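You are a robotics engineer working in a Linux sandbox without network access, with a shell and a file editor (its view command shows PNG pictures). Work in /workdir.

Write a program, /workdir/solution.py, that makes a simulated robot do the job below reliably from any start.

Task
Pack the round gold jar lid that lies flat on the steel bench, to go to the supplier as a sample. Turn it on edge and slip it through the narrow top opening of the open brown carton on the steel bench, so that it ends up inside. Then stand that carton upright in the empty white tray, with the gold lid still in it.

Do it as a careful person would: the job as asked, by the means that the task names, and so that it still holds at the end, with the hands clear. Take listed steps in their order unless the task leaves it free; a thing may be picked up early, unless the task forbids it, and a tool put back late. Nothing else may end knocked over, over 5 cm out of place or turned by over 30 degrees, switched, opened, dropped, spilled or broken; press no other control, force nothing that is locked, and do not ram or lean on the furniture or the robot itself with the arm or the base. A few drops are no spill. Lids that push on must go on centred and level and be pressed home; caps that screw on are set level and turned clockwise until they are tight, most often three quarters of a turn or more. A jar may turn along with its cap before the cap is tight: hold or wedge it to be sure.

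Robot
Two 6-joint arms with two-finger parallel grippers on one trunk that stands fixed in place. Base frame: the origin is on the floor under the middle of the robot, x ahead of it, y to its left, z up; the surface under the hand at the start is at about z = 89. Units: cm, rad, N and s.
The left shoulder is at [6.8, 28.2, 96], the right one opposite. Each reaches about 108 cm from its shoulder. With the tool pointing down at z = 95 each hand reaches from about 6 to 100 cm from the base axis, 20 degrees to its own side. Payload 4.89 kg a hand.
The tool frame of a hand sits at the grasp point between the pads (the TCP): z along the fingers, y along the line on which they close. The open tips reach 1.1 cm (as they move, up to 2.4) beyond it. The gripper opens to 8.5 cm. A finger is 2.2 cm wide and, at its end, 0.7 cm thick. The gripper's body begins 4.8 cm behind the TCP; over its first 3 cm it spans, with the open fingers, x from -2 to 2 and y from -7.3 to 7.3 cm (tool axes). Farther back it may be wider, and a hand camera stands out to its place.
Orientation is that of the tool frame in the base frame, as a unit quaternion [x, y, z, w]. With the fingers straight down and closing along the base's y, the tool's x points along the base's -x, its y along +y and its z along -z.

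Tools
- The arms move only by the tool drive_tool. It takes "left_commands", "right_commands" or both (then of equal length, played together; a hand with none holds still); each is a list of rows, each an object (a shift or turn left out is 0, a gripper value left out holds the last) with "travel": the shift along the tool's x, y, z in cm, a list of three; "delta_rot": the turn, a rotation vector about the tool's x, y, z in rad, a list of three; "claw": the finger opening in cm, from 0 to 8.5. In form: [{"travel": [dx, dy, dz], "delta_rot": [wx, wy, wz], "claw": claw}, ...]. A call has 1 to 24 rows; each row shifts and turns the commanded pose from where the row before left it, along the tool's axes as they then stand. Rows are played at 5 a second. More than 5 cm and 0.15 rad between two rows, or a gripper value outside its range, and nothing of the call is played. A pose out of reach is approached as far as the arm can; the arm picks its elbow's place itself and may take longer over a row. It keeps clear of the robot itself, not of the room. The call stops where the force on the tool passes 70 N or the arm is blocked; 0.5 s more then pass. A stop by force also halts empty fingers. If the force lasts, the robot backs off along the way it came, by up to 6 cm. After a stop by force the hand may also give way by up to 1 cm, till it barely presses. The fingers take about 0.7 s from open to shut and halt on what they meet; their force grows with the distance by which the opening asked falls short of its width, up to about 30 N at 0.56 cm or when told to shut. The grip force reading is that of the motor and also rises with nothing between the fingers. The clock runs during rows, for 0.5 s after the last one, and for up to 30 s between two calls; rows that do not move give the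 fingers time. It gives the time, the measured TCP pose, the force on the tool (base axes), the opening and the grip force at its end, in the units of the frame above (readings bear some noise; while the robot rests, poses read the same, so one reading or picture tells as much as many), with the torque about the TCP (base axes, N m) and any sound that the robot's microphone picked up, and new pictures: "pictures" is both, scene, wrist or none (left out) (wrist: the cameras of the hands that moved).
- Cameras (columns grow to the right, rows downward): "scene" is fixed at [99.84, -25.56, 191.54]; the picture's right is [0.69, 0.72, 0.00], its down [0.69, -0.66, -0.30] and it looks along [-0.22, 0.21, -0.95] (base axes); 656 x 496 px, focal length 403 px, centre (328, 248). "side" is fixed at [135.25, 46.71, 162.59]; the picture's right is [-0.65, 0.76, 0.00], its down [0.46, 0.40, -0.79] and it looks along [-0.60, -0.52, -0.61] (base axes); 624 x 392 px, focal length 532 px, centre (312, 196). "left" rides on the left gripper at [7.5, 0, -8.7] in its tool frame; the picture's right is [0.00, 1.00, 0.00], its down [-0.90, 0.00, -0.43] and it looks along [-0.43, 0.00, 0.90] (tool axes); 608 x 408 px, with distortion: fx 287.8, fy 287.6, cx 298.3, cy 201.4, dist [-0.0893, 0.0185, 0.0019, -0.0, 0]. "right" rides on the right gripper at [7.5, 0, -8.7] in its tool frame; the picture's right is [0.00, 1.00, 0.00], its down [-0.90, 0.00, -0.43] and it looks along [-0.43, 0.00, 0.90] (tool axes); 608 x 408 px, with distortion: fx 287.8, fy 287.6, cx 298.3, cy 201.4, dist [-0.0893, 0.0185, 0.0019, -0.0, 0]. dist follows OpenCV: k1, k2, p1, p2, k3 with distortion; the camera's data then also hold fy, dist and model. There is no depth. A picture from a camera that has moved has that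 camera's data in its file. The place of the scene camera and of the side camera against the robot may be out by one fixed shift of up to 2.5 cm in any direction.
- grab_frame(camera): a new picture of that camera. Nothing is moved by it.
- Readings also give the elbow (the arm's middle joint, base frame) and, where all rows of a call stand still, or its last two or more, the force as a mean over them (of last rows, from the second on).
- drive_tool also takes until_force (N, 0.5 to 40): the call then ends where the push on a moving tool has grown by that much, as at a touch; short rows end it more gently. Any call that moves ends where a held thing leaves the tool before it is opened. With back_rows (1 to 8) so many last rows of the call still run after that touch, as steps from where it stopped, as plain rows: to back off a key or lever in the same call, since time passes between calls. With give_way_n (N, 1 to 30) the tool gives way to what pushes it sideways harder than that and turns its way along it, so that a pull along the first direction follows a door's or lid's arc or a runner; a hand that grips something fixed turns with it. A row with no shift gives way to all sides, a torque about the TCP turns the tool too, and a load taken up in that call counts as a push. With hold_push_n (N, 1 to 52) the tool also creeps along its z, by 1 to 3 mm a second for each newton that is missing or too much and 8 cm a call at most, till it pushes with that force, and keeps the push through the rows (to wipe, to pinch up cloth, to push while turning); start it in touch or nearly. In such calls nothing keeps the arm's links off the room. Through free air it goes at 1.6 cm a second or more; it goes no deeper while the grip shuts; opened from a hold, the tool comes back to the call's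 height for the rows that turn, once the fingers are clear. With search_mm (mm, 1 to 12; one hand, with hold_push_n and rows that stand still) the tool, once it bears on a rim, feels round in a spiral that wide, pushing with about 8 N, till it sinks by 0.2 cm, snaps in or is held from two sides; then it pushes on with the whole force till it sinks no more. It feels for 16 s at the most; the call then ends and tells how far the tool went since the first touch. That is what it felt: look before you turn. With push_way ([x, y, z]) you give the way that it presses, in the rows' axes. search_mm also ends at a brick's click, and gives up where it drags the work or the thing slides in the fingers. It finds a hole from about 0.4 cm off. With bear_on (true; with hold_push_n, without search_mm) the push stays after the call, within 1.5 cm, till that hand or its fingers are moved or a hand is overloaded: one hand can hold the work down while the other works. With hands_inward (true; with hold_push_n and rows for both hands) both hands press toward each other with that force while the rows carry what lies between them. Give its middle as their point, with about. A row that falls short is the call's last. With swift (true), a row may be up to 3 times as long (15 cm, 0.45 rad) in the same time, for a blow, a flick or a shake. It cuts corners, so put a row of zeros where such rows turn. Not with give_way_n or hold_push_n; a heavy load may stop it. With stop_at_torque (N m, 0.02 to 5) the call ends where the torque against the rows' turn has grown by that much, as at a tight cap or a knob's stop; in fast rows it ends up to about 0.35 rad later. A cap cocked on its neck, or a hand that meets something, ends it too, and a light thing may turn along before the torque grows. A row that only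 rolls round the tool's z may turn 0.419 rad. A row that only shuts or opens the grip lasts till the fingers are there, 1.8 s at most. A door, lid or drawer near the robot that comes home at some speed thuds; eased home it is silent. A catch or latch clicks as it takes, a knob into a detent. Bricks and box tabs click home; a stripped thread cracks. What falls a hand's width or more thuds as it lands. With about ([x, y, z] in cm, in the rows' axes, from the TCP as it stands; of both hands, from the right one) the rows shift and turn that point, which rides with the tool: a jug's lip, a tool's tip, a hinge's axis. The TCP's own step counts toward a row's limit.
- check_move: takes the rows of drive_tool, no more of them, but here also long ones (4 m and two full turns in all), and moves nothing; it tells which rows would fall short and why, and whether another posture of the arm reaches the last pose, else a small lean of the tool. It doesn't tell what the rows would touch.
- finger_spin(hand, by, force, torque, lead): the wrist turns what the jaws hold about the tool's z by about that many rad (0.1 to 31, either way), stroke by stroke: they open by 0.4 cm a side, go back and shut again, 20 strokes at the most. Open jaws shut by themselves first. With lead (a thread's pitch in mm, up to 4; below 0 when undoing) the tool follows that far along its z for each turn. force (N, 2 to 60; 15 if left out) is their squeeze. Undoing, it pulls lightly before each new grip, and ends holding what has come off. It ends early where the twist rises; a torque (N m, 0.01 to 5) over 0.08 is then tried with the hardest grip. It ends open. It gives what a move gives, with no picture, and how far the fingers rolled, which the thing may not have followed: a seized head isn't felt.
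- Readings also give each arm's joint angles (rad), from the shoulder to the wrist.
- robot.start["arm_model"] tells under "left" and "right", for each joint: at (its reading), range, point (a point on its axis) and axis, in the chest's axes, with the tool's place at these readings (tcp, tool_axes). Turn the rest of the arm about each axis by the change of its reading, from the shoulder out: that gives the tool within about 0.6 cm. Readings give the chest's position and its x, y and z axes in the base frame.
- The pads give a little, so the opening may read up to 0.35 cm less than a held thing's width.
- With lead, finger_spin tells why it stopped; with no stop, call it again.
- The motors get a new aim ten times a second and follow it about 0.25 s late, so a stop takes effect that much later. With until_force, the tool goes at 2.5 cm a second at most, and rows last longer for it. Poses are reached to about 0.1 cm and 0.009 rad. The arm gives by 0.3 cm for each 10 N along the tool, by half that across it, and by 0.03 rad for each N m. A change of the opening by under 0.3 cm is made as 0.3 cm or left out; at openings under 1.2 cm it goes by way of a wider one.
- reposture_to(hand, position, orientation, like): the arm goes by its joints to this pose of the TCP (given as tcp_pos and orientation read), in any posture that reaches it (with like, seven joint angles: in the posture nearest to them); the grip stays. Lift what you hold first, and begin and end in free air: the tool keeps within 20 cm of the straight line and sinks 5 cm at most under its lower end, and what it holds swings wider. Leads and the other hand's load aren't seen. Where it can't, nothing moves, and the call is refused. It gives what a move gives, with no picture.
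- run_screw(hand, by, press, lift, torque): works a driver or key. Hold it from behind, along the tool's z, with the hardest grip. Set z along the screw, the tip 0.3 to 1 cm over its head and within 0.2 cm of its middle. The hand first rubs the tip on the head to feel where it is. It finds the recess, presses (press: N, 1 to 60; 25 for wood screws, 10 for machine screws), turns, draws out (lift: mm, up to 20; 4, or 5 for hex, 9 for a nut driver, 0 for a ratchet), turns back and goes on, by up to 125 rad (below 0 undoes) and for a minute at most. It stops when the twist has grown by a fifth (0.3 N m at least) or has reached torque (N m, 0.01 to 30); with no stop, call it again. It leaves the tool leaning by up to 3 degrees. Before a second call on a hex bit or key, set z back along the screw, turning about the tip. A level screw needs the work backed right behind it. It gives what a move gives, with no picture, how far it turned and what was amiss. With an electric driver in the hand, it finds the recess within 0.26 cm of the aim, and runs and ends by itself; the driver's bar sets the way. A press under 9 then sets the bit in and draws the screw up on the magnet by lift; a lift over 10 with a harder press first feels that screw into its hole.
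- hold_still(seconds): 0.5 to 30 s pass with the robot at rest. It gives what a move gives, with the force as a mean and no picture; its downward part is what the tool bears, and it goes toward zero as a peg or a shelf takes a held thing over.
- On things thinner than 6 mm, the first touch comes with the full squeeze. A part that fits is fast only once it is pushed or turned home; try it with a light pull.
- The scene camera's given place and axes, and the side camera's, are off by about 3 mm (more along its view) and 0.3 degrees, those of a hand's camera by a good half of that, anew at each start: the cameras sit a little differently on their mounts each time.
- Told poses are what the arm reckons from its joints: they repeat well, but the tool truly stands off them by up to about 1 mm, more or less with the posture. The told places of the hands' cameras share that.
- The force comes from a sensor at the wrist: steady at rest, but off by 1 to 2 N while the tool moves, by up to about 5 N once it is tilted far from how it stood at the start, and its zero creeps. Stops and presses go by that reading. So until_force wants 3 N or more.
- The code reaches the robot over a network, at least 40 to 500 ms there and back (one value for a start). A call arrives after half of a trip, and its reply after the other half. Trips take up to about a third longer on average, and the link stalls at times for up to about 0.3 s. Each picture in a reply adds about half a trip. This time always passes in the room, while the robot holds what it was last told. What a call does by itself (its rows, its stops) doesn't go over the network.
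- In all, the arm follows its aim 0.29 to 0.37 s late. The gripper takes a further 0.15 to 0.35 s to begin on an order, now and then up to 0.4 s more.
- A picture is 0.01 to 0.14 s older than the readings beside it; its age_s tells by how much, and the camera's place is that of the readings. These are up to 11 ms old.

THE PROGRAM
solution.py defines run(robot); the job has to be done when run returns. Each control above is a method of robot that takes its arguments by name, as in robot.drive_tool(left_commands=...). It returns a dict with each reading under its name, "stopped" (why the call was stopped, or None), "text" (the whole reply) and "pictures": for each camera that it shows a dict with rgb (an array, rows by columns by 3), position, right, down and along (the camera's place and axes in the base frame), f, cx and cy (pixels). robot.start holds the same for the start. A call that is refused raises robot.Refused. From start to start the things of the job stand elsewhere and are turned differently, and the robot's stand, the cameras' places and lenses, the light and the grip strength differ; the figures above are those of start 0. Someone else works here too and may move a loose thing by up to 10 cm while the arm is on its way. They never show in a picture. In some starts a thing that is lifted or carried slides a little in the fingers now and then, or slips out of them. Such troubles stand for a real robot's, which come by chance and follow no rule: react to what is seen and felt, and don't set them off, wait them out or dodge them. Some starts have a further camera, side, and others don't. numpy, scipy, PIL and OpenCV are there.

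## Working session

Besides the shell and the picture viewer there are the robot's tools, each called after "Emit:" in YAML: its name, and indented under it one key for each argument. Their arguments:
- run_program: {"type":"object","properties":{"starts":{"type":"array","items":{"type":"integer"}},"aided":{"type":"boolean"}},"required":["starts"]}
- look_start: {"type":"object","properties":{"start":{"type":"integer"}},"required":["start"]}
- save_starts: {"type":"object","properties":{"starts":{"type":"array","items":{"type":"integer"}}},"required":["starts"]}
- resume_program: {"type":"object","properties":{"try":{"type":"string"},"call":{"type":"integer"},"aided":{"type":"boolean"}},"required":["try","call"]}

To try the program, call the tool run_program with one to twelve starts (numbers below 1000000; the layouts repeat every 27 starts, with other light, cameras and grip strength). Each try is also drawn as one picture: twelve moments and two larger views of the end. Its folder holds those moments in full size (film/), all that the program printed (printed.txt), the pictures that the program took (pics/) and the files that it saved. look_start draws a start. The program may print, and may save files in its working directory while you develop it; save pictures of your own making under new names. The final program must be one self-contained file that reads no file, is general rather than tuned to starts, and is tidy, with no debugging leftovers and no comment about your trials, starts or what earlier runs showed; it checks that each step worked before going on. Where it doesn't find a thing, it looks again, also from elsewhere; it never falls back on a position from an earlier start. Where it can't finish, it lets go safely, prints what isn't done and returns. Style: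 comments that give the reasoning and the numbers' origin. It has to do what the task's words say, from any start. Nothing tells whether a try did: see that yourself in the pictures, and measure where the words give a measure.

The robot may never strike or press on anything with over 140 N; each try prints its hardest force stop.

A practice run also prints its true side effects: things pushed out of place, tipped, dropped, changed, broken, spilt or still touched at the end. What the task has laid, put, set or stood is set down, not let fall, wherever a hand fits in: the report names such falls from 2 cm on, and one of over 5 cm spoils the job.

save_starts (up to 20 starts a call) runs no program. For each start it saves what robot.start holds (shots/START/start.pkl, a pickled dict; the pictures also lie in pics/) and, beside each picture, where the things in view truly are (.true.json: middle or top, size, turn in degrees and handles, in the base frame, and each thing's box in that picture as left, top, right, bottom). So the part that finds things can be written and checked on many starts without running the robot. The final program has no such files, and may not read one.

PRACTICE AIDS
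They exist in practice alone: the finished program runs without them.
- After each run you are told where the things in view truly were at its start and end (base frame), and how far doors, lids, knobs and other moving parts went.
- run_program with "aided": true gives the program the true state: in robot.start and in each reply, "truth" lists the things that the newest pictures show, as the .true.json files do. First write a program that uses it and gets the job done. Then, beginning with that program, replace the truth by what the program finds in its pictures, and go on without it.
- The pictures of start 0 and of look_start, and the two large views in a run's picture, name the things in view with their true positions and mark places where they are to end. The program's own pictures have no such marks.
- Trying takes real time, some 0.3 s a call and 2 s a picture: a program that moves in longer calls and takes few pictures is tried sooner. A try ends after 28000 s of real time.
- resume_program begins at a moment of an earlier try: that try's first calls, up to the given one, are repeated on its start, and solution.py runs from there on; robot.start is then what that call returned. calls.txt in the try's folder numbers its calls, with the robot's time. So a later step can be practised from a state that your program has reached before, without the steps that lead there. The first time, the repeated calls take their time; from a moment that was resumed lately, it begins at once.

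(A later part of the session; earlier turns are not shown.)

View /workdir/v/a.png

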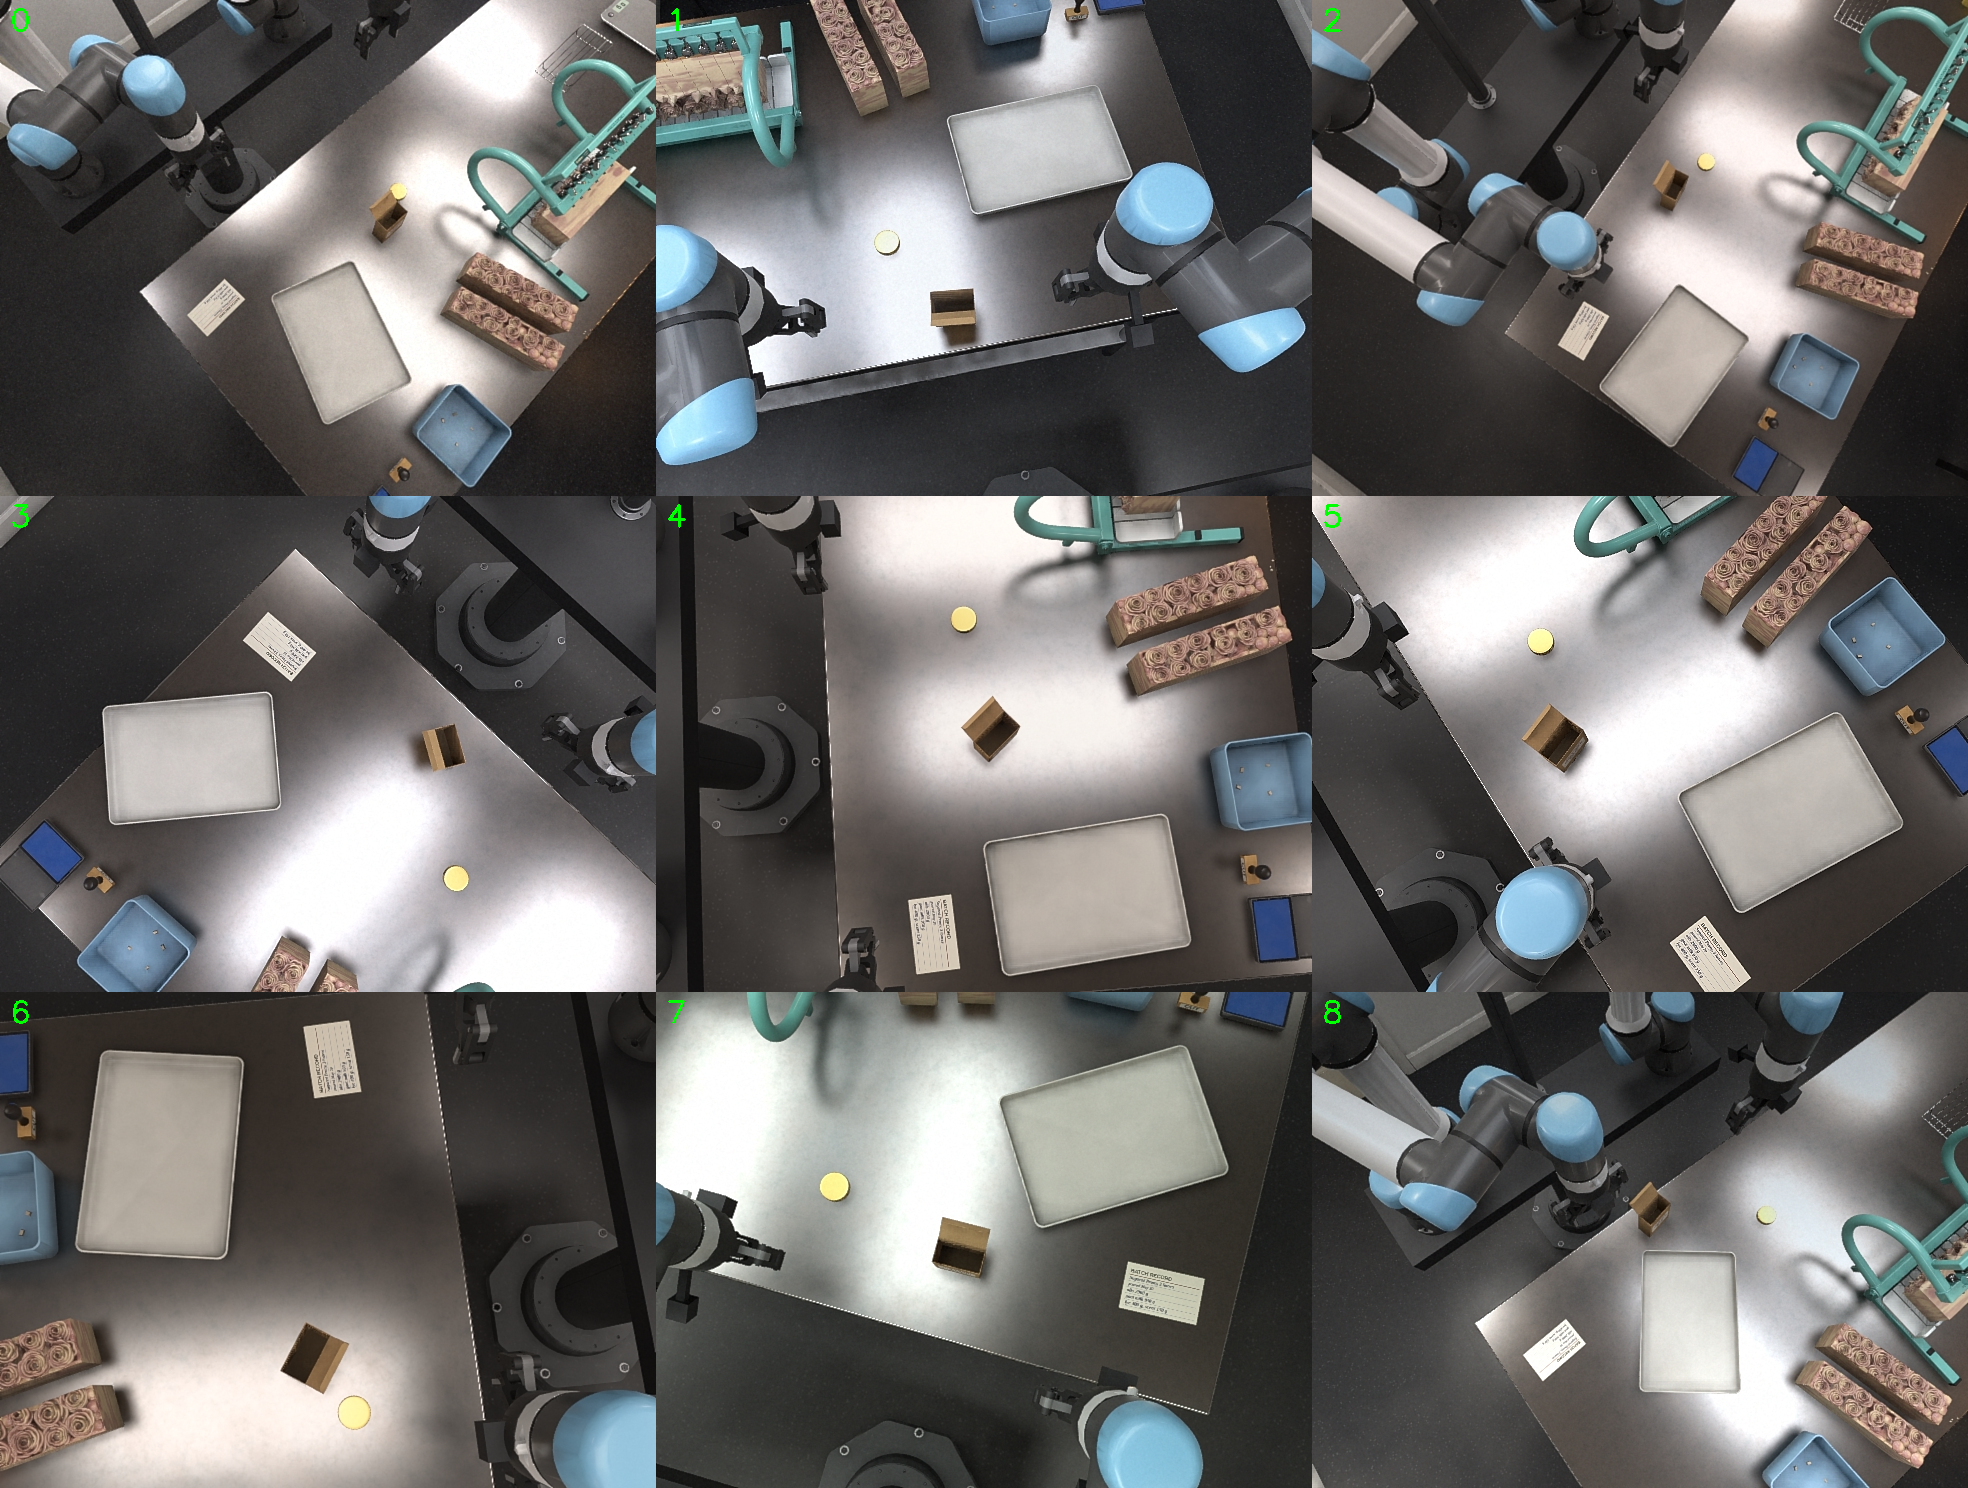

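View /workdir/v/b.png

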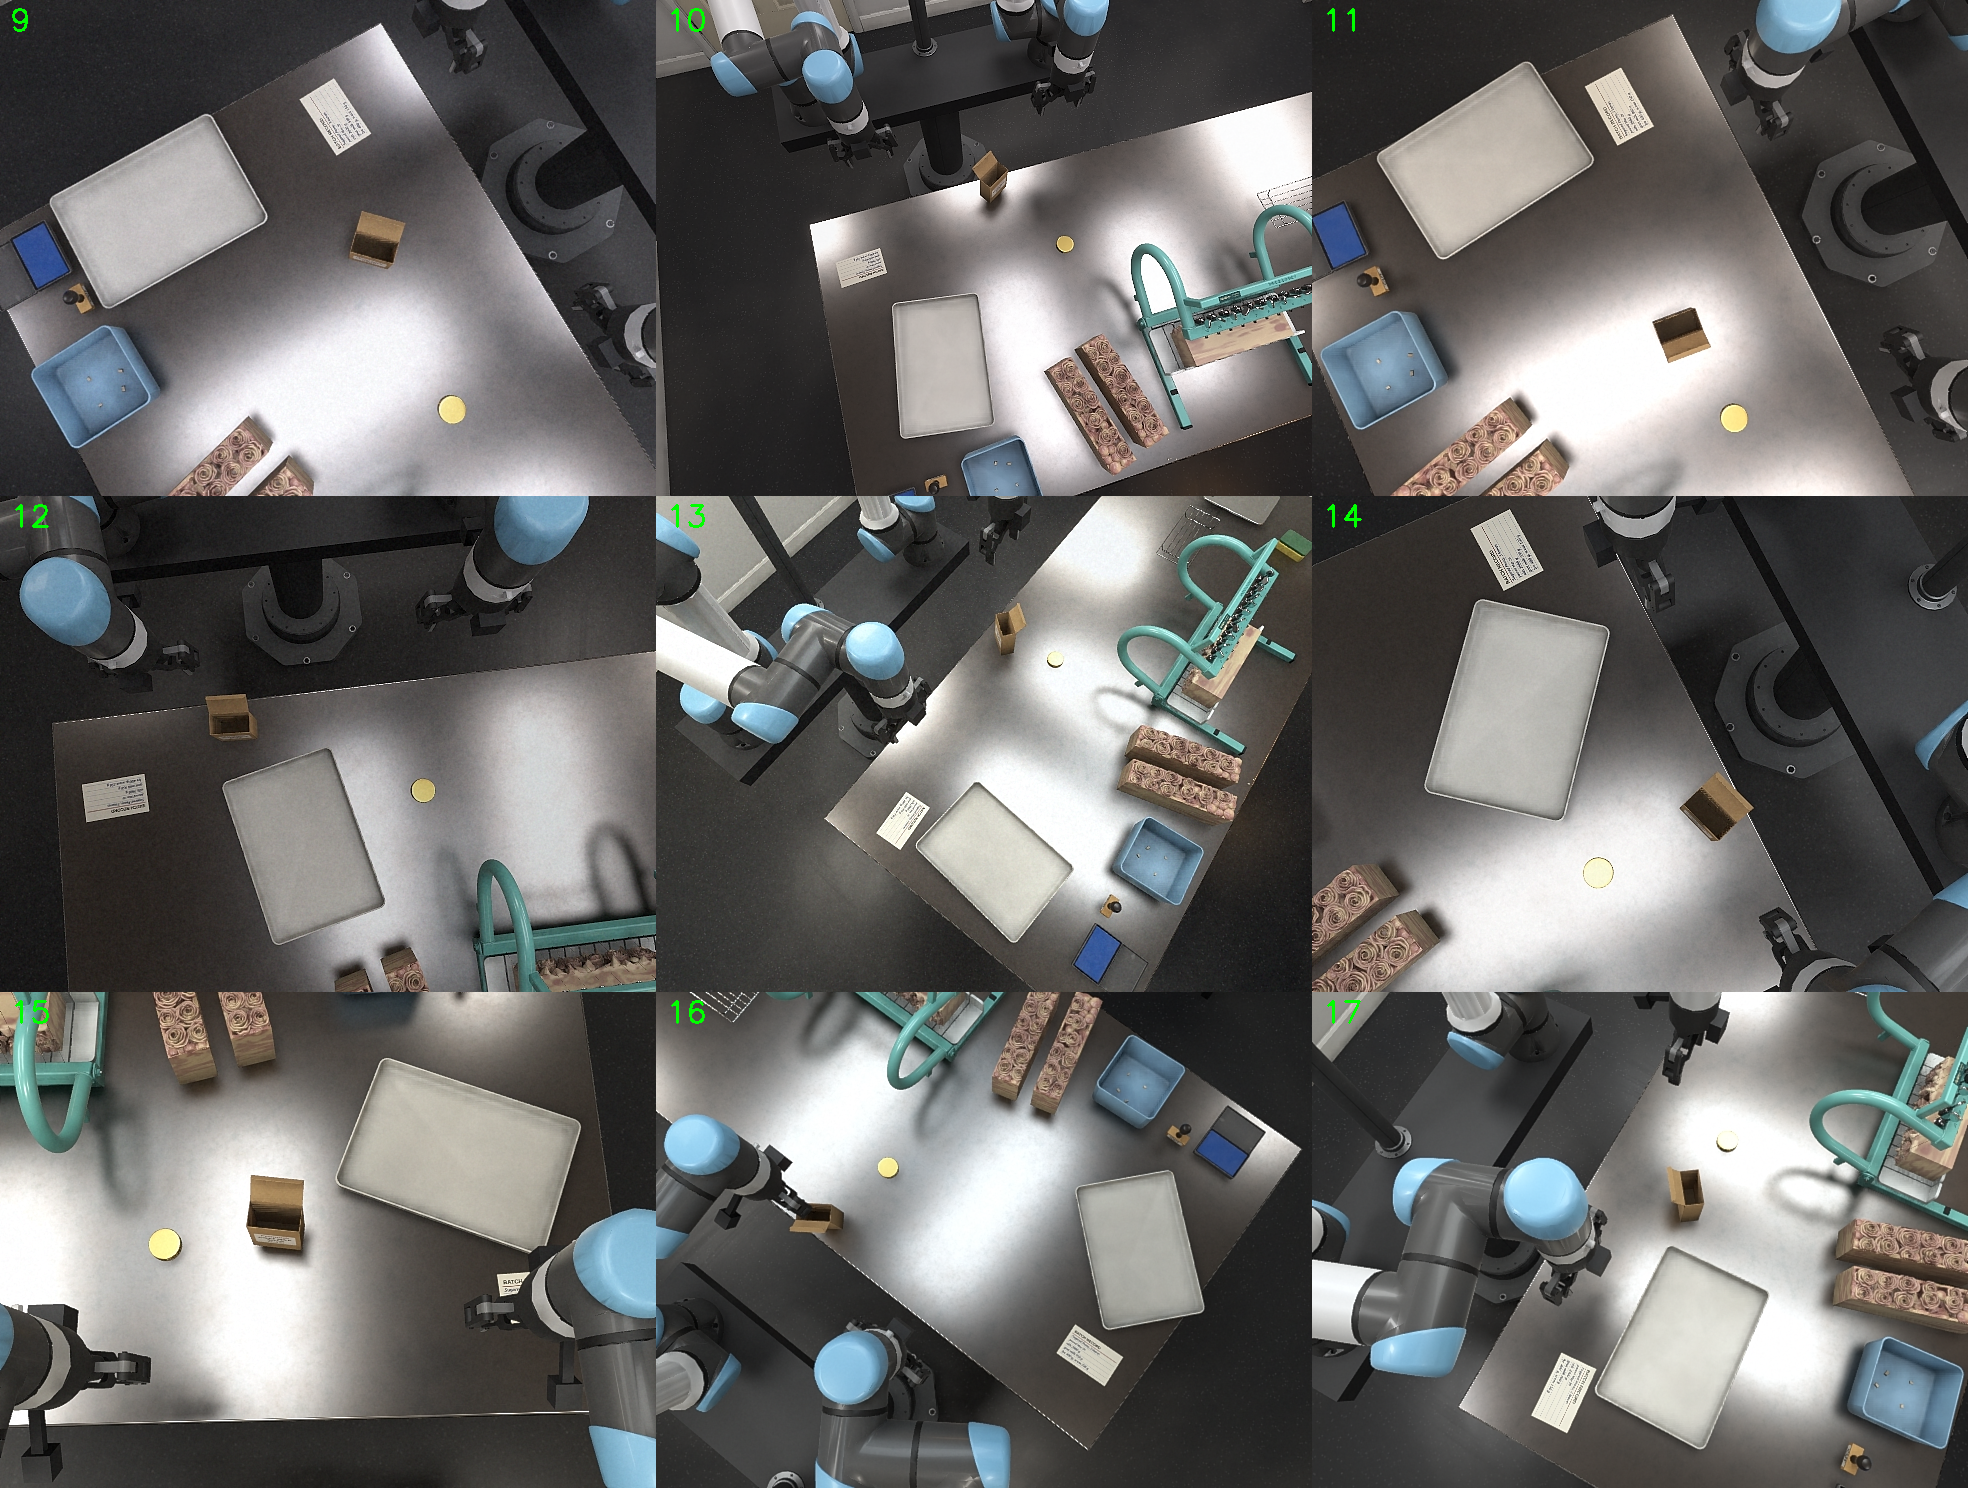

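View /workdir/v/c.png

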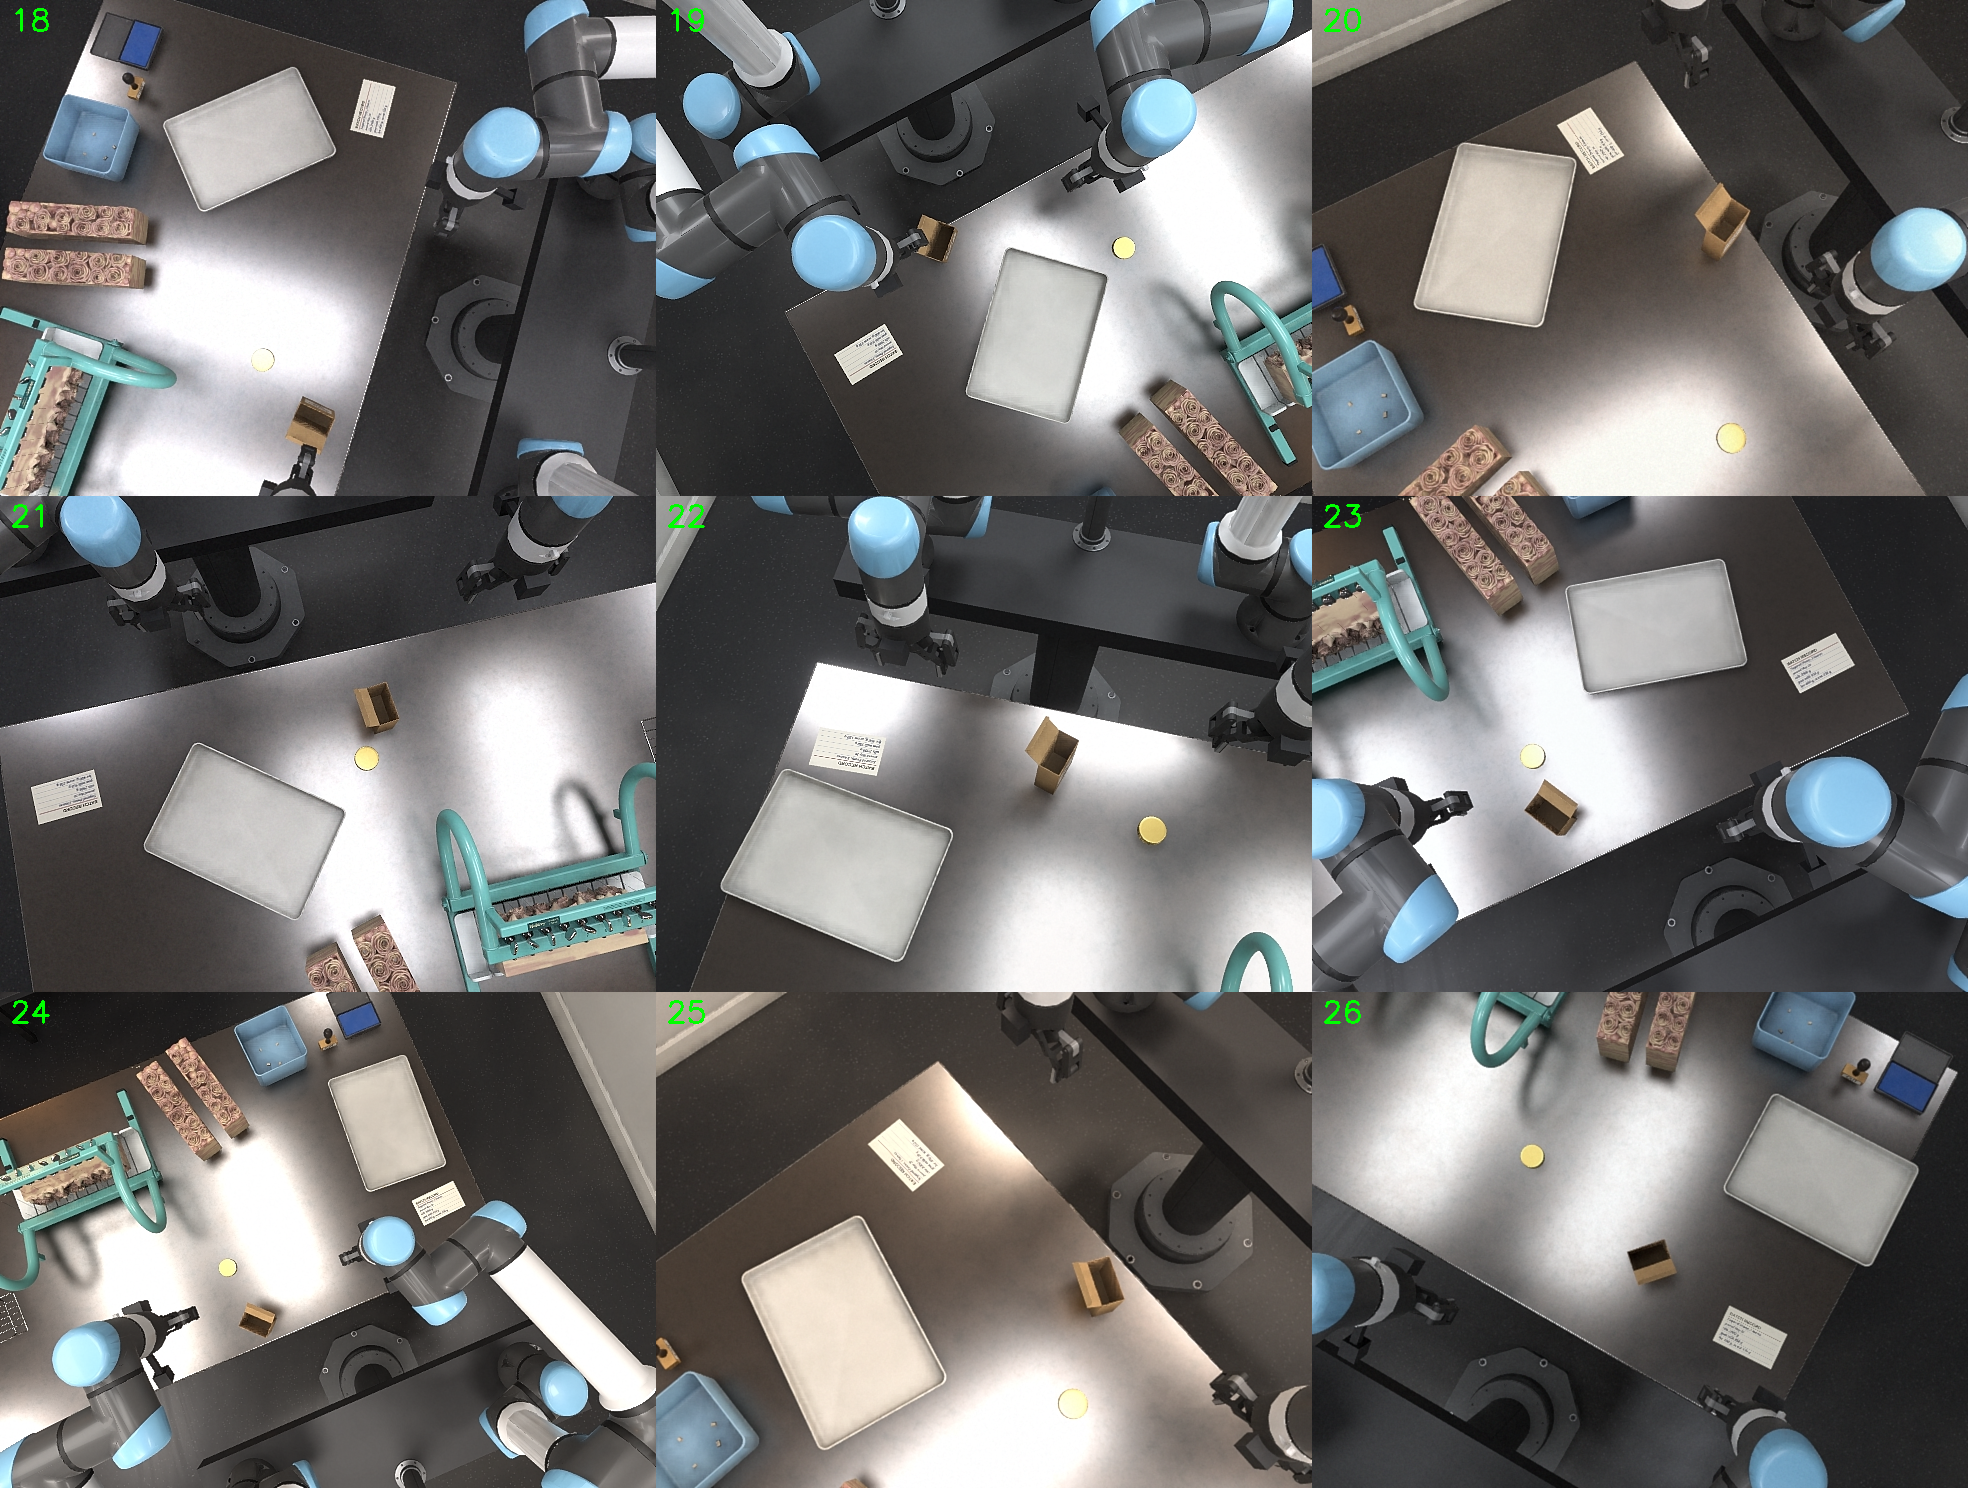

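```bash
cd /workdir; python3 - <<'E'
import pickle,numpy as np
for i in range(40):
    s=pickle.load(open(f'shots/{i}/start.pkl','rb'))
    print(i,s['left_tcp_pos'],s['right_tcp_pos'],s['chest position'],[(c,p['position'].round().tolist(),p['f'],p['rgb'].shape[:2]) for c,p in s['pictures'].items() if c in('scene','side')],s['pictures']['left']['f'],s['pictures']['left']['rgb'].shape[:2])
E
```

```text
0 [56.32, 31.4, 117.11] [53.38, -17.1, 113.84] [0.01, 0.02, 95.99] [('scene', [100.0, -26.0, 192.0], 403.3, (496, 656)), ('side', [135.0, 47.0, 163.0], 531.9, (392, 624))] 287.8 (408, 608)
1 [48.72, 34.86, 116.6] [46.56, -9.03, 116.46] [-0.0, 0.01, 96.01] [('scene', [29.0, 11.0, 191.0], 559.4, (496, 656)), ('side', [104.0, -33.0, 178.0], 360.2, (392, 624))] 287.8 (408, 608)
2 [45.72, 12.54, 117.69] [55.43, -27.89, 113.15] [-0.0, -0.01, 96.0] [('scene', [70.0, -32.0, 196.0], 406.6, (496, 656)), ('side', [126.0, -36.0, 171.0], 386.5, (392, 624))] 287.8 (408, 608)
3 [52.65, 19.33, 112.1] [51.06, -23.2, 111.27] [-0.0, -0.0, 95.99] [('scene', [83.0, -5.0, 205.0], 582.2, (496, 656)), ('side', [145.0, 29.0, 166.0], 530.3, (392, 624))] 287.8 (408, 608)
4 [52.84, 18.63, 112.62] [58.65, -40.18, 119.31] [0.01, 0.0, 96.0] [('scene', [74.0, -21.0, 196.0], 584.0, (496, 656)), ('side', [98.0, 51.0, 165.0], 489.2, (392, 624))] 287.8 (408, 608)
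5 [50.41, 24.53, 118.45] [54.48, -13.22, 113.73] [-0.01, 0.01, 95.99] [('scene', [64.0, -13.0, 198.0], 607.9, (496, 656)), ('side', [98.0, 57.0, 171.0], 538.5, (392, 624))] 287.8 (408, 608)
6 [51.7, 21.68, 120.78] [51.0, -23.25, 121.34] [-0.01, -0.02, 95.99] [('scene', [69.0, 15.0, 193.0], 681.4, (496, 656)), ('side', [136.0, -4.0, 170.0], 475.1, (392, 624))] 287.8 (408, 608)
7 [57.16, 23.79, 111.41] [50.43, -24.35, 116.01] [-0.0, 0.03, 96.01] [('scene', [56.0, -9.0, 197.0], 657.7, (496, 656)), ('side', [98.0, 61.0, 162.0], 538.5, (392, 624))] 287.8 (408, 608)
8 [50.81, 23.6, 119.75] [46.04, -11.41, 117.56] [-0.0, 0.0, 96.02] [('scene', [72.0, -21.0, 191.0], 414.6, (496, 656)), ('side', [94.0, -95.0, 175.0], 538.5, (392, 624))] 287.8 (408, 608)
9 [51.74, 21.6, 111.99] [49.63, -25.88, 114.79] [-0.0, -0.02, 96.0] [('scene', [84.0, 1.0, 200.0], 612.1, (496, 656)), ('side', [90.0, -68.0, 178.0], 379.6, (392, 624))] 287.8 (408, 608)
10 [50.78, 23.65, 113.71] [50.83, -23.59, 112.0] [0.01, -0.0, 96.01] [('scene', [106.0, -11.0, 197.0], 405.3, (496, 656)), ('side', [145.0, 43.0, 151.0], 538.5, (392, 624))] 287.8 (408, 608)
11 [53.06, 17.93, 114.78] [53.89, -26.27, 112.07] [-0.01, -0.0, 95.99] [('scene', [82.0, -6.0, 200.0], 603.4, (496, 656)), ('side', [119.0, -89.0, 154.0], 369.1, (392, 624))] 287.8 (408, 608)
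12 [50.53, 24.09, 118.72] [51.4, -22.35, 113.6] [-0.01, 0.02, 96.0] [('scene', [73.0, 2.0, 190.0], 497.1, (496, 656)), ('side', [166.0, 29.0, 167.0], 538.5, (392, 624))] 287.8 (408, 608)
13 [50.18, 24.86, 121.55] [57.86, -19.92, 115.0] [0.0, -0.01, 96.01] [('scene', [90.0, -38.0, 195.0], 406.9, (496, 656)), ('side', [155.0, -65.0, 185.0], 488.1, (392, 624))] 287.8 (408, 608)
14 [50.81, 38.64, 119.38] [46.19, -10.71, 120.72] [0.01, 0.01, 95.98] [('scene', [60.0, 19.0, 196.0], 657.5, (496, 656)), ('side', [107.0, -11.0, 179.0], 378.6, (392, 624))] 287.8 (408, 608)
15 [52.03, 20.83, 117.33] [56.99, -25.43, 114.62] [-0.0, -0.01, 96.0] [('scene', [47.0, -4.0, 189.0], 681.4, (496, 656)), ('side', [72.0, 52.0, 168.0], 472.5, (392, 624))] 287.8 (408, 608)
16 [47.36, 29.97, 116.1] [38.68, -3.23, 120.46] [0.0, 0.01, 95.99] [('scene', [52.0, -11.0, 208.0], 521.5, (496, 656)), ('side', [94.0, -63.0, 187.0], 314.6, (392, 624))] 287.8 (408, 608)
17 [53.6, 28.94, 115.04] [54.87, -11.43, 113.57] [0.02, 0.01, 96.01] [('scene', [72.0, -23.0, 186.0], 473.6, (496, 656)), ('side', [111.0, 49.0, 159.0], 538.5, (392, 624))] 287.8 (408, 608)
18 [56.0, 40.88, 111.04] [45.96, -11.56, 117.13] [-0.01, 0.0, 96.01] [('scene', [58.0, 15.0, 204.0], 526.3, (496, 656)), ('side', [148.0, -6.0, 167.0], 439.1, (392, 624))] 287.8 (408, 608)
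19 [54.09, 14.74, 112.83] [51.02, -23.2, 116.51] [0.0, -0.0, 96.01] [('scene', [60.0, -11.0, 193.0], 475.0, (496, 656)), ('side', [112.0, 12.0, 176.0], 451.0, (392, 624))] 287.8 (408, 608)
20 [51.55, 22.05, 111.21] [51.23, -22.68, 115.99] [-0.0, -0.0, 96.01] [('scene', [86.0, 27.0, 197.0], 619.6, (496, 656)), ('side', [85.0, 78.0, 157.0], 529.5, (392, 624))] 287.8 (408, 608)
21 [57.03, 46.08, 117.99] [47.18, -4.72, 110.8] [0.01, -0.0, 96.0] [('scene', [85.0, 12.0, 196.0], 531.5, (496, 656)), ('side', [124.0, 73.0, 203.0], 538.5, (392, 624))] 287.8 (408, 608)
22 [56.52, 26.25, 117.13] [50.88, -23.49, 111.96] [0.0, 0.02, 96.03] [('scene', [94.0, -2.0, 193.0], 610.5, (496, 656)), ('side', [110.0, -76.0, 205.0], 473.6, (392, 624))] 287.8 (408, 608)
23 [57.26, 42.81, 113.63] [38.79, -1.05, 119.6] [0.0, -0.01, 96.0] [('scene', [43.0, 16.0, 195.0], 537.9, (496, 656)), ('side', [125.0, 33.0, 167.0], 538.5, (392, 624))] 287.8 (408, 608)
24 [56.42, 31.6, 120.61] [54.83, -11.69, 110.62] [-0.01, 0.02, 96.0] [('scene', [55.0, -0.0, 204.0], 421.2, (496, 656)), ('side', [164.0, 39.0, 181.0], 538.5, (392, 624))] 287.8 (408, 608)
25 [63.0, 31.6, 113.78] [50.64, -23.89, 118.63] [0.01, 0.0, 95.99] [('scene', [89.0, 11.0, 199.0], 645.4, (496, 656)), ('side', [129.0, 57.0, 155.0], 538.5, (392, 624))] 287.8 (408, 608)
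26 [46.27, 10.3, 119.87] [53.24, -39.69, 113.58] [0.02, 0.0, 96.0] [('scene', [63.0, -17.0, 200.0], 542.4, (496, 656)), ('side', [103.0, -92.0, 159.0], 370.2, (392, 624))] 287.8 (408, 608)
27 [52.24, 29.77, 113.57] [54.83, -24.33, 116.79] [-0.0, 0.0, 96.01] [('scene', [94.0, 3.0, 195.0], 609.2, (496, 656)), ('side', [68.0, 64.0, 166.0], 533.2, (392, 624))] 287.8 (408, 608)
28 [46.31, 31.53, 116.04] [46.65, -8.57, 120.12] [-0.01, 0.01, 96.0] [('scene', [55.0, -13.0, 195.0], 637.1, (496, 656)), ('side', [127.0, 33.0, 162.0], 538.5, (392, 624))] 287.8 (408, 608)
29 [52.36, 19.97, 118.17] [49.85, -25.67, 115.77] [-0.01, -0.01, 95.99] [('scene', [70.0, -5.0, 198.0], 576.9, (496, 656)), ('side', [141.0, -44.0, 149.0], 439.7, (392, 624))] 287.8 (408, 608)
30 [50.56, 24.18, 116.31] [45.51, -13.39, 120.46] [-0.02, 0.0, 96.0] [('scene', [77.0, 3.0, 204.0], 492.7, (496, 656)), ('side', [124.0, 56.0, 163.0], 535.0, (392, 624))] 287.8 (408, 608)
31 [57.08, 21.36, 117.4] [50.74, -23.76, 114.77] [0.03, -0.0, 96.0] [('scene', [78.0, -26.0, 196.0], 488.1, (496, 656)), ('side', [114.0, -92.0, 197.0], 480.0, (392, 624))] 287.8 (408, 608)
32 [62.34, 32.65, 114.12] [52.65, -19.22, 116.24] [0.01, -0.01, 96.01] [('scene', [44.0, -13.0, 194.0], 639.0, (496, 656)), ('side', [143.0, 2.0, 168.0], 470.4, (392, 624))] 287.8 (408, 608)
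33 [60.21, 27.76, 114.63] [50.92, -23.44, 116.93] [0.0, 0.0, 96.01] [('scene', [51.0, -2.0, 231.0], 681.4, (496, 656)), ('side', [101.0, 67.0, 155.0], 538.5, (392, 624))] 287.8 (408, 608)
34 [56.93, 23.57, 116.82] [61.45, -28.1, 114.24] [0.0, -0.01, 95.99] [('scene', [66.0, 12.0, 196.0], 617.3, (496, 656)), ('side', [123.0, -45.0, 176.0], 345.6, (392, 624))] 287.8 (408, 608)
35 [51.43, 22.25, 114.73] [53.73, -15.9, 117.97] [0.01, 0.01, 96.01] [('scene', [64.0, 23.0, 192.0], 681.4, (496, 656)), ('side', [79.0, 75.0, 151.0], 538.5, (392, 624))] 287.8 (408, 608)
36 [61.72, 25.28, 114.13] [52.26, -20.22, 118.75] [-0.01, -0.0, 95.99] [('scene', [88.0, -4.0, 200.0], 556.3, (496, 656)), ('side', [128.0, -72.0, 157.0], 360.9, (392, 624))] 287.8 (408, 608)
37 [52.05, 20.75, 118.89] [45.32, -13.99, 120.68] [-0.0, -0.0, 96.0] [('scene', [79.0, 25.0, 197.0], 571.1, (496, 656)), ('side', [59.0, -78.0, 167.0], 510.5, (392, 624))] 287.8 (408, 608)
38 [53.16, 17.71, 114.85] [57.67, -32.84, 112.75] [0.01, -0.01, 95.98] [('scene', [88.0, -10.0, 200.0], 570.6, (496, 656)), ('side', [131.0, -48.0, 180.0], 339.7, (392, 624))] 287.8 (408, 608)
39 [63.94, 23.62, 111.0] [52.46, -19.74, 117.86] [-0.02, -0.01, 96.0] [('scene', [92.0, -14.0, 186.0], 488.3, (496, 656)), ('side', [104.0, 61.0, 154.0], 538.5, (392, 624))] 287.8 (408, 608)
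```

```bash
cd /workdir; cat > base.py <<'E'
import numpy as np, cv2, os
from scipy.spatial.transform import Rotation as Rot
def unit(v): v=np.asarray(v,float); return v/np.linalg.norm(v)
def frame(z,x):
    z=unit(z); x=np.asarray(x,float); x=unit(x-z*(x@z)); return np.column_stack([x,np.cross(z,x),z])
def az(a): return np.array([np.cos(a),np.sin(a),0.])
UP=np.array([0,0,1.])
class R:
    def __init__(s,robot): s.r=robot; s.last=robot.start
    def pose(s,h): return np.array(s.last[h+'_tcp_pos'],float), Rot.from_quat(s.last[h+'_orientation']).as_matrix()
    def rows(s,h,p1,R1,step=4.0,turn=0.13,claw=None,n=None):
        p0,R0=s.pose(h); rv=Rot.from_matrix(R0.T@R1).as_rotvec(); d=np.asarray(p1,float)-p0
        n=n or int(max(1,np.ceil(np.linalg.norm(d)/step),np.ceil(np.linalg.norm(rv)/turn)))
        out=[]
        for i in range(n):
            Ri=R0@Rot.from_rotvec(rv*i/n).as_matrix()
            r={'travel':(Ri.T@d/n).tolist(),'delta_rot':(rv/n).tolist()}
            if claw is not None: r['claw']=claw
            out.append(r)
        return out
    def drive(s,h,rows,**k):
        s.last=s.r.drive_tool(**{h+'_commands':rows},**k); return s.last
    def go(s,h,p,Rm=None,step=4.0,turn=0.13,claw=None,**k):
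        if Rm is None: Rm=s.pose(h)[1]
        rows=s.rows(h,p,Rm,step,turn,claw)
        for i in range(0,len(rows),24):
            s.drive(h,rows[i:i+24],**k)
            if s.last['stopped']: break
        q,Q=s.pose(h)
        print(h,'go',np.round(p,2),'err',np.round(q-p,2),round(Rot.from_matrix(Q.T@Rm).magnitude(),4),'F',s.last[h+'_wrist_force'],'open',s.last[h+'_opening'],s.last[h+'_grasp_force'],'q',s.last[h+'_joint angles'],s.last['stopped'],'t',s.last['time'])
        return s.last
    def claw(s,h,c,n=3):
        s.drive(h,[{'claw':c}]*n); print(h,'claw',c,s.last[h+'_opening'],s.last[h+'_grasp_force'],s.last[h+'_wrist_force'],s.last['stopped'], s.last.get('sound'))
    def pic(s,c):
        r=s.r.grab_frame(camera=c); return r
def truth(r): return {t['name']:t for t in r['truth']}
E
cat > exp1.py <<'E'
def run(robot):
    print(os.getcwd(), os.listdir('.'), os.path.exists('/workdir/base.py'))
    b=R(robot); T=truth(robot.start); print(T)
    lid=np.array(T['lid']['centre']); box=np.array(T['soap box']['centre'])
    D=frame(-UP,[-1,0,0])
    b.go('left',lid+[0,0,12],D); r=b.pic('left'); print(r.keys(), r['text'])
    b.go('left',lid+[0,0,4],D); b.pic('left')
    # tilted pick
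    el=np.radians(35)
    Rp=frame(az(0)*np.cos(el)-UP*np.sin(el),UP)
    b.go('left',lid+[0,0,15],D)
    r=robot.check_move(left_commands=b.rows('left',lid+[0,0,10],Rp,n=1)); print(r)
    b.go('left',lid+[0,0,10],Rp); b.pic('left')
    b.go('left',lid+[-0.3,0,1.0],Rp,step=2,until_force=6); b.pic('left');b.pic('side'); print(b.last['text'])
    b.claw('left',4.2); b.pic('left')
    b.go('left',lid+[0,0,20],Rp); b.pic('left')
    R2=Rp@Rot.from_rotvec([0,np.pi/2,0]).as_matrix()
    if R2[2,2]>0: R2=Rp@Rot.from_rotvec([0,-np.pi/2,0]).as_matrix()
    b.go('left',[55,10,120],R2); b.pic('left'); b.pic('side')
    b.go('right',[55,-12,118],frame([0,1,-0.45],UP)); b.pic('right')
    b.go('left',[55,5,120],frame(-UP,[0,1,0])); b.pic('right')
    b.go('left',[55,5,120],frame(-UP,[-1,0,0])); b.pic('right')
    b.go('right',[55,-25,118],D)
    b.go('right',box+[0,0,20],D) if False else None
    b.go('left',box+[0,0,18],D); b.pic('left')
    b.go('left',box+[-5,0,18],D); b.pic('left')
    print(b.last['text'])
E
cat base.py exp1.py > solution.py
```

```text
(no output)
```

Emit:
run_program:
  starts: [7]
  aided: true

```text
start 7: the program ran to its end; ended at 39 s after 30 calls; force stops 0; side effects: none; picture: runs/003_start7/film.png
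truly, at the start (base frame, cm): lid middle [71.2, 20.0, 89.7], turned -90.0 degrees; box top [65.1, -3.2, 89.4], turned -89.0 degrees; soap box middle [65.1, -3.2, 94.0], turned -89.0 degrees; white drying tray top [91.7, -21.5, 89.4], turned 122.0 degrees; soap box flap middle [68.6, -3.1, 100.7], turned to 135.0 degrees (shut 0.0, open 135.0); batch card middle [69.0, -36.0, 89.0], turned -87.0 degrees
truly, at the end (base frame, cm): lid middle [71.2, 20.0, 89.7], turned -90.0 degrees; box top [65.1, -3.2, 89.4], turned -89.0 degrees; soap box middle [65.1, -3.2, 94.0], turned -89.0 degrees; white drying tray top [91.7, -21.5, 89.4], turned 122.0 degrees; soap box flap middle [68.6, -3.1, 100.7], turned to 135.0 degrees (shut 0.0, open 135.0); batch card middle [69.0, -36.0, 89.0], turned -87.0 degrees; drying tray middle [91.7, -21.5, 90.1], turned 122.0 degrees
truly, parts that move: soap box flap turns from 0 (shut) to 135 (open) degrees: 135 at the start, 135 to 135 on the way, 135 at the end; soap cutter handle turns from 0 (shut) to 74 (open) degrees: 74 at the start, 74 to 74 on the way, 74 at the end; eleventh wire peg turns from 0 (shut) to 360 (open) degrees: -0 at the start, -0 to -0 on the way, -0 at the end
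35 rad)
right_tcp_pos: [50.42, -24.35, 116.01]
right_orientation: [-0.001, 1.0, 0.0, 0.0]
right_wrist_force: [-0.1, 0.1, -0.3]
right_moment: [-0.01, -0.01, -0.01]
right_opening: 8.52
right_grasp_force: 0.0
right_joint angles: [0.094, -0.077, 0.0, 1.6, 1.524, 1.571, 0.093]
right_elbow: [2.71, -41.59, 138.37]
left joints allow a turn about the tool's z of: [6.109, 0.0]
chest position: [-0.0, 0.03, 96.01]
chest axes: [[1.0, 0.0, 0.0], [0.0, 1.0, 0.0], [0.0, 0.0, 1.0]]
left claw 4.2 4.24 0.0 [1.2, -0.5, -2.0] None None
left go [ 71.2  20.  109.7] err [-0.02  0.41 -9.46] 0.1744 F [1.0, -0.8, -2.0] open 4.24 0.1 q [0.136, 0.387, 0.0, 2.03, 3.375, 1.607, 3.061] None t 17.7
left go [ 55  10 120] err [ 15.62  10.13 -18.96] 1.5234 F [0.8, -0.6, -1.7] open 4.24 0.0 q [0.145, 0.344, 0.0, 2.014, 3.259, 1.616, 3.065] None t 19.1
right go [ 55 -12 118] err [0.04 0.05 0.07] 0.0046 F [1.1, 1.3, -1.0] open 8.52 0.0 q [-0.112, -0.003, 0.0, 1.78, 1.534, 0.44, 1.306] None t 23.6
left go [ 55   5 120] err [ 15.62  15.13 -18.98] 1.9289 F [0.6, -0.6, -1.6] open 4.24 0.0 q [0.145, 0.344, 0.0, 2.016, 3.259, 1.616, 3.065] None t 25.0
left go [ 55   5 120] err [-0.06 -0.01 -0.04] 0.0102 F [0.2, -0.5, -0.4] open 4.24 0.1 q [0.429, 0.274, 0.0, 1.11, 1.379, 1.576, 0.424] None t 30.8
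right go [ 55 -25 118] err [-0.02  0.06 -0.09] 0.0072 F [-0.2, 0.2, 0.6] open 8.52 0.1 q [0.07, 0.026, 0.0, 1.45, 1.473, 1.564, 0.072] None t 35.0
left go [ 65.1  -3.2 112. ] err [ 0.06 -0.01  0.03] 0.0075 F [-0.3, 0.2, 0.5] open 4.24 0.0 q [0.471, 0.614, 0.0, 0.813, 1.426, 1.571, 0.476] None t 36.6
left go [ 60.1  -3.2 112. ] err [-0.06  0.01 -0.02] 0.0092 F [0.0, 0.0, 0.5] open 4.24 0.0 q [0.508, 0.489, 0.0, 1.016, 1.511, 1.576, 0.504] None t 38.2
time: 38.2
left_tcp_pos: [60.04, -3.19, 111.98]
left_orientation: [0.002, 1.0, 0.001, 0.004]
left_wrist_force: [0.0, 0.0, 0.5]
left_moment: [0.01, -0.01, 0.0]
left_opening: 4.24
left_grasp_force: 0.0
left_joint angles: [0.508, 0.489, 0.0, 1.016, 1.511, 1.576, 0.504]
left_elbow: [23.1, 31.71, 133.49]
right_tcp_pos: [54.94, -24.95, 117.88]
right_orientation: [0.001, 1.0, 0.004, -0.003]
right_wrist_force: [0.6, 0.1, 0.3]
right_moment: [-0.01, 0.08, -0.01]
right_opening: 8.52
right_grasp_force: 0.0
right_joint angles: [0.07, 0.026, 0.0, 1.452, 1.473, 1.564, 0.072]
right_elbow: [7.02, -41.18, 138.5]
left joints allow a turn about the tool's z of: [3.491, -2.443]
chest position: [0.01, 0.03, 96.01]
chest axes: [[1.0, 0.0, -0.0001], [0.0, 1.0, 0.0], [0.0001, 0.0, 1.0]]
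```

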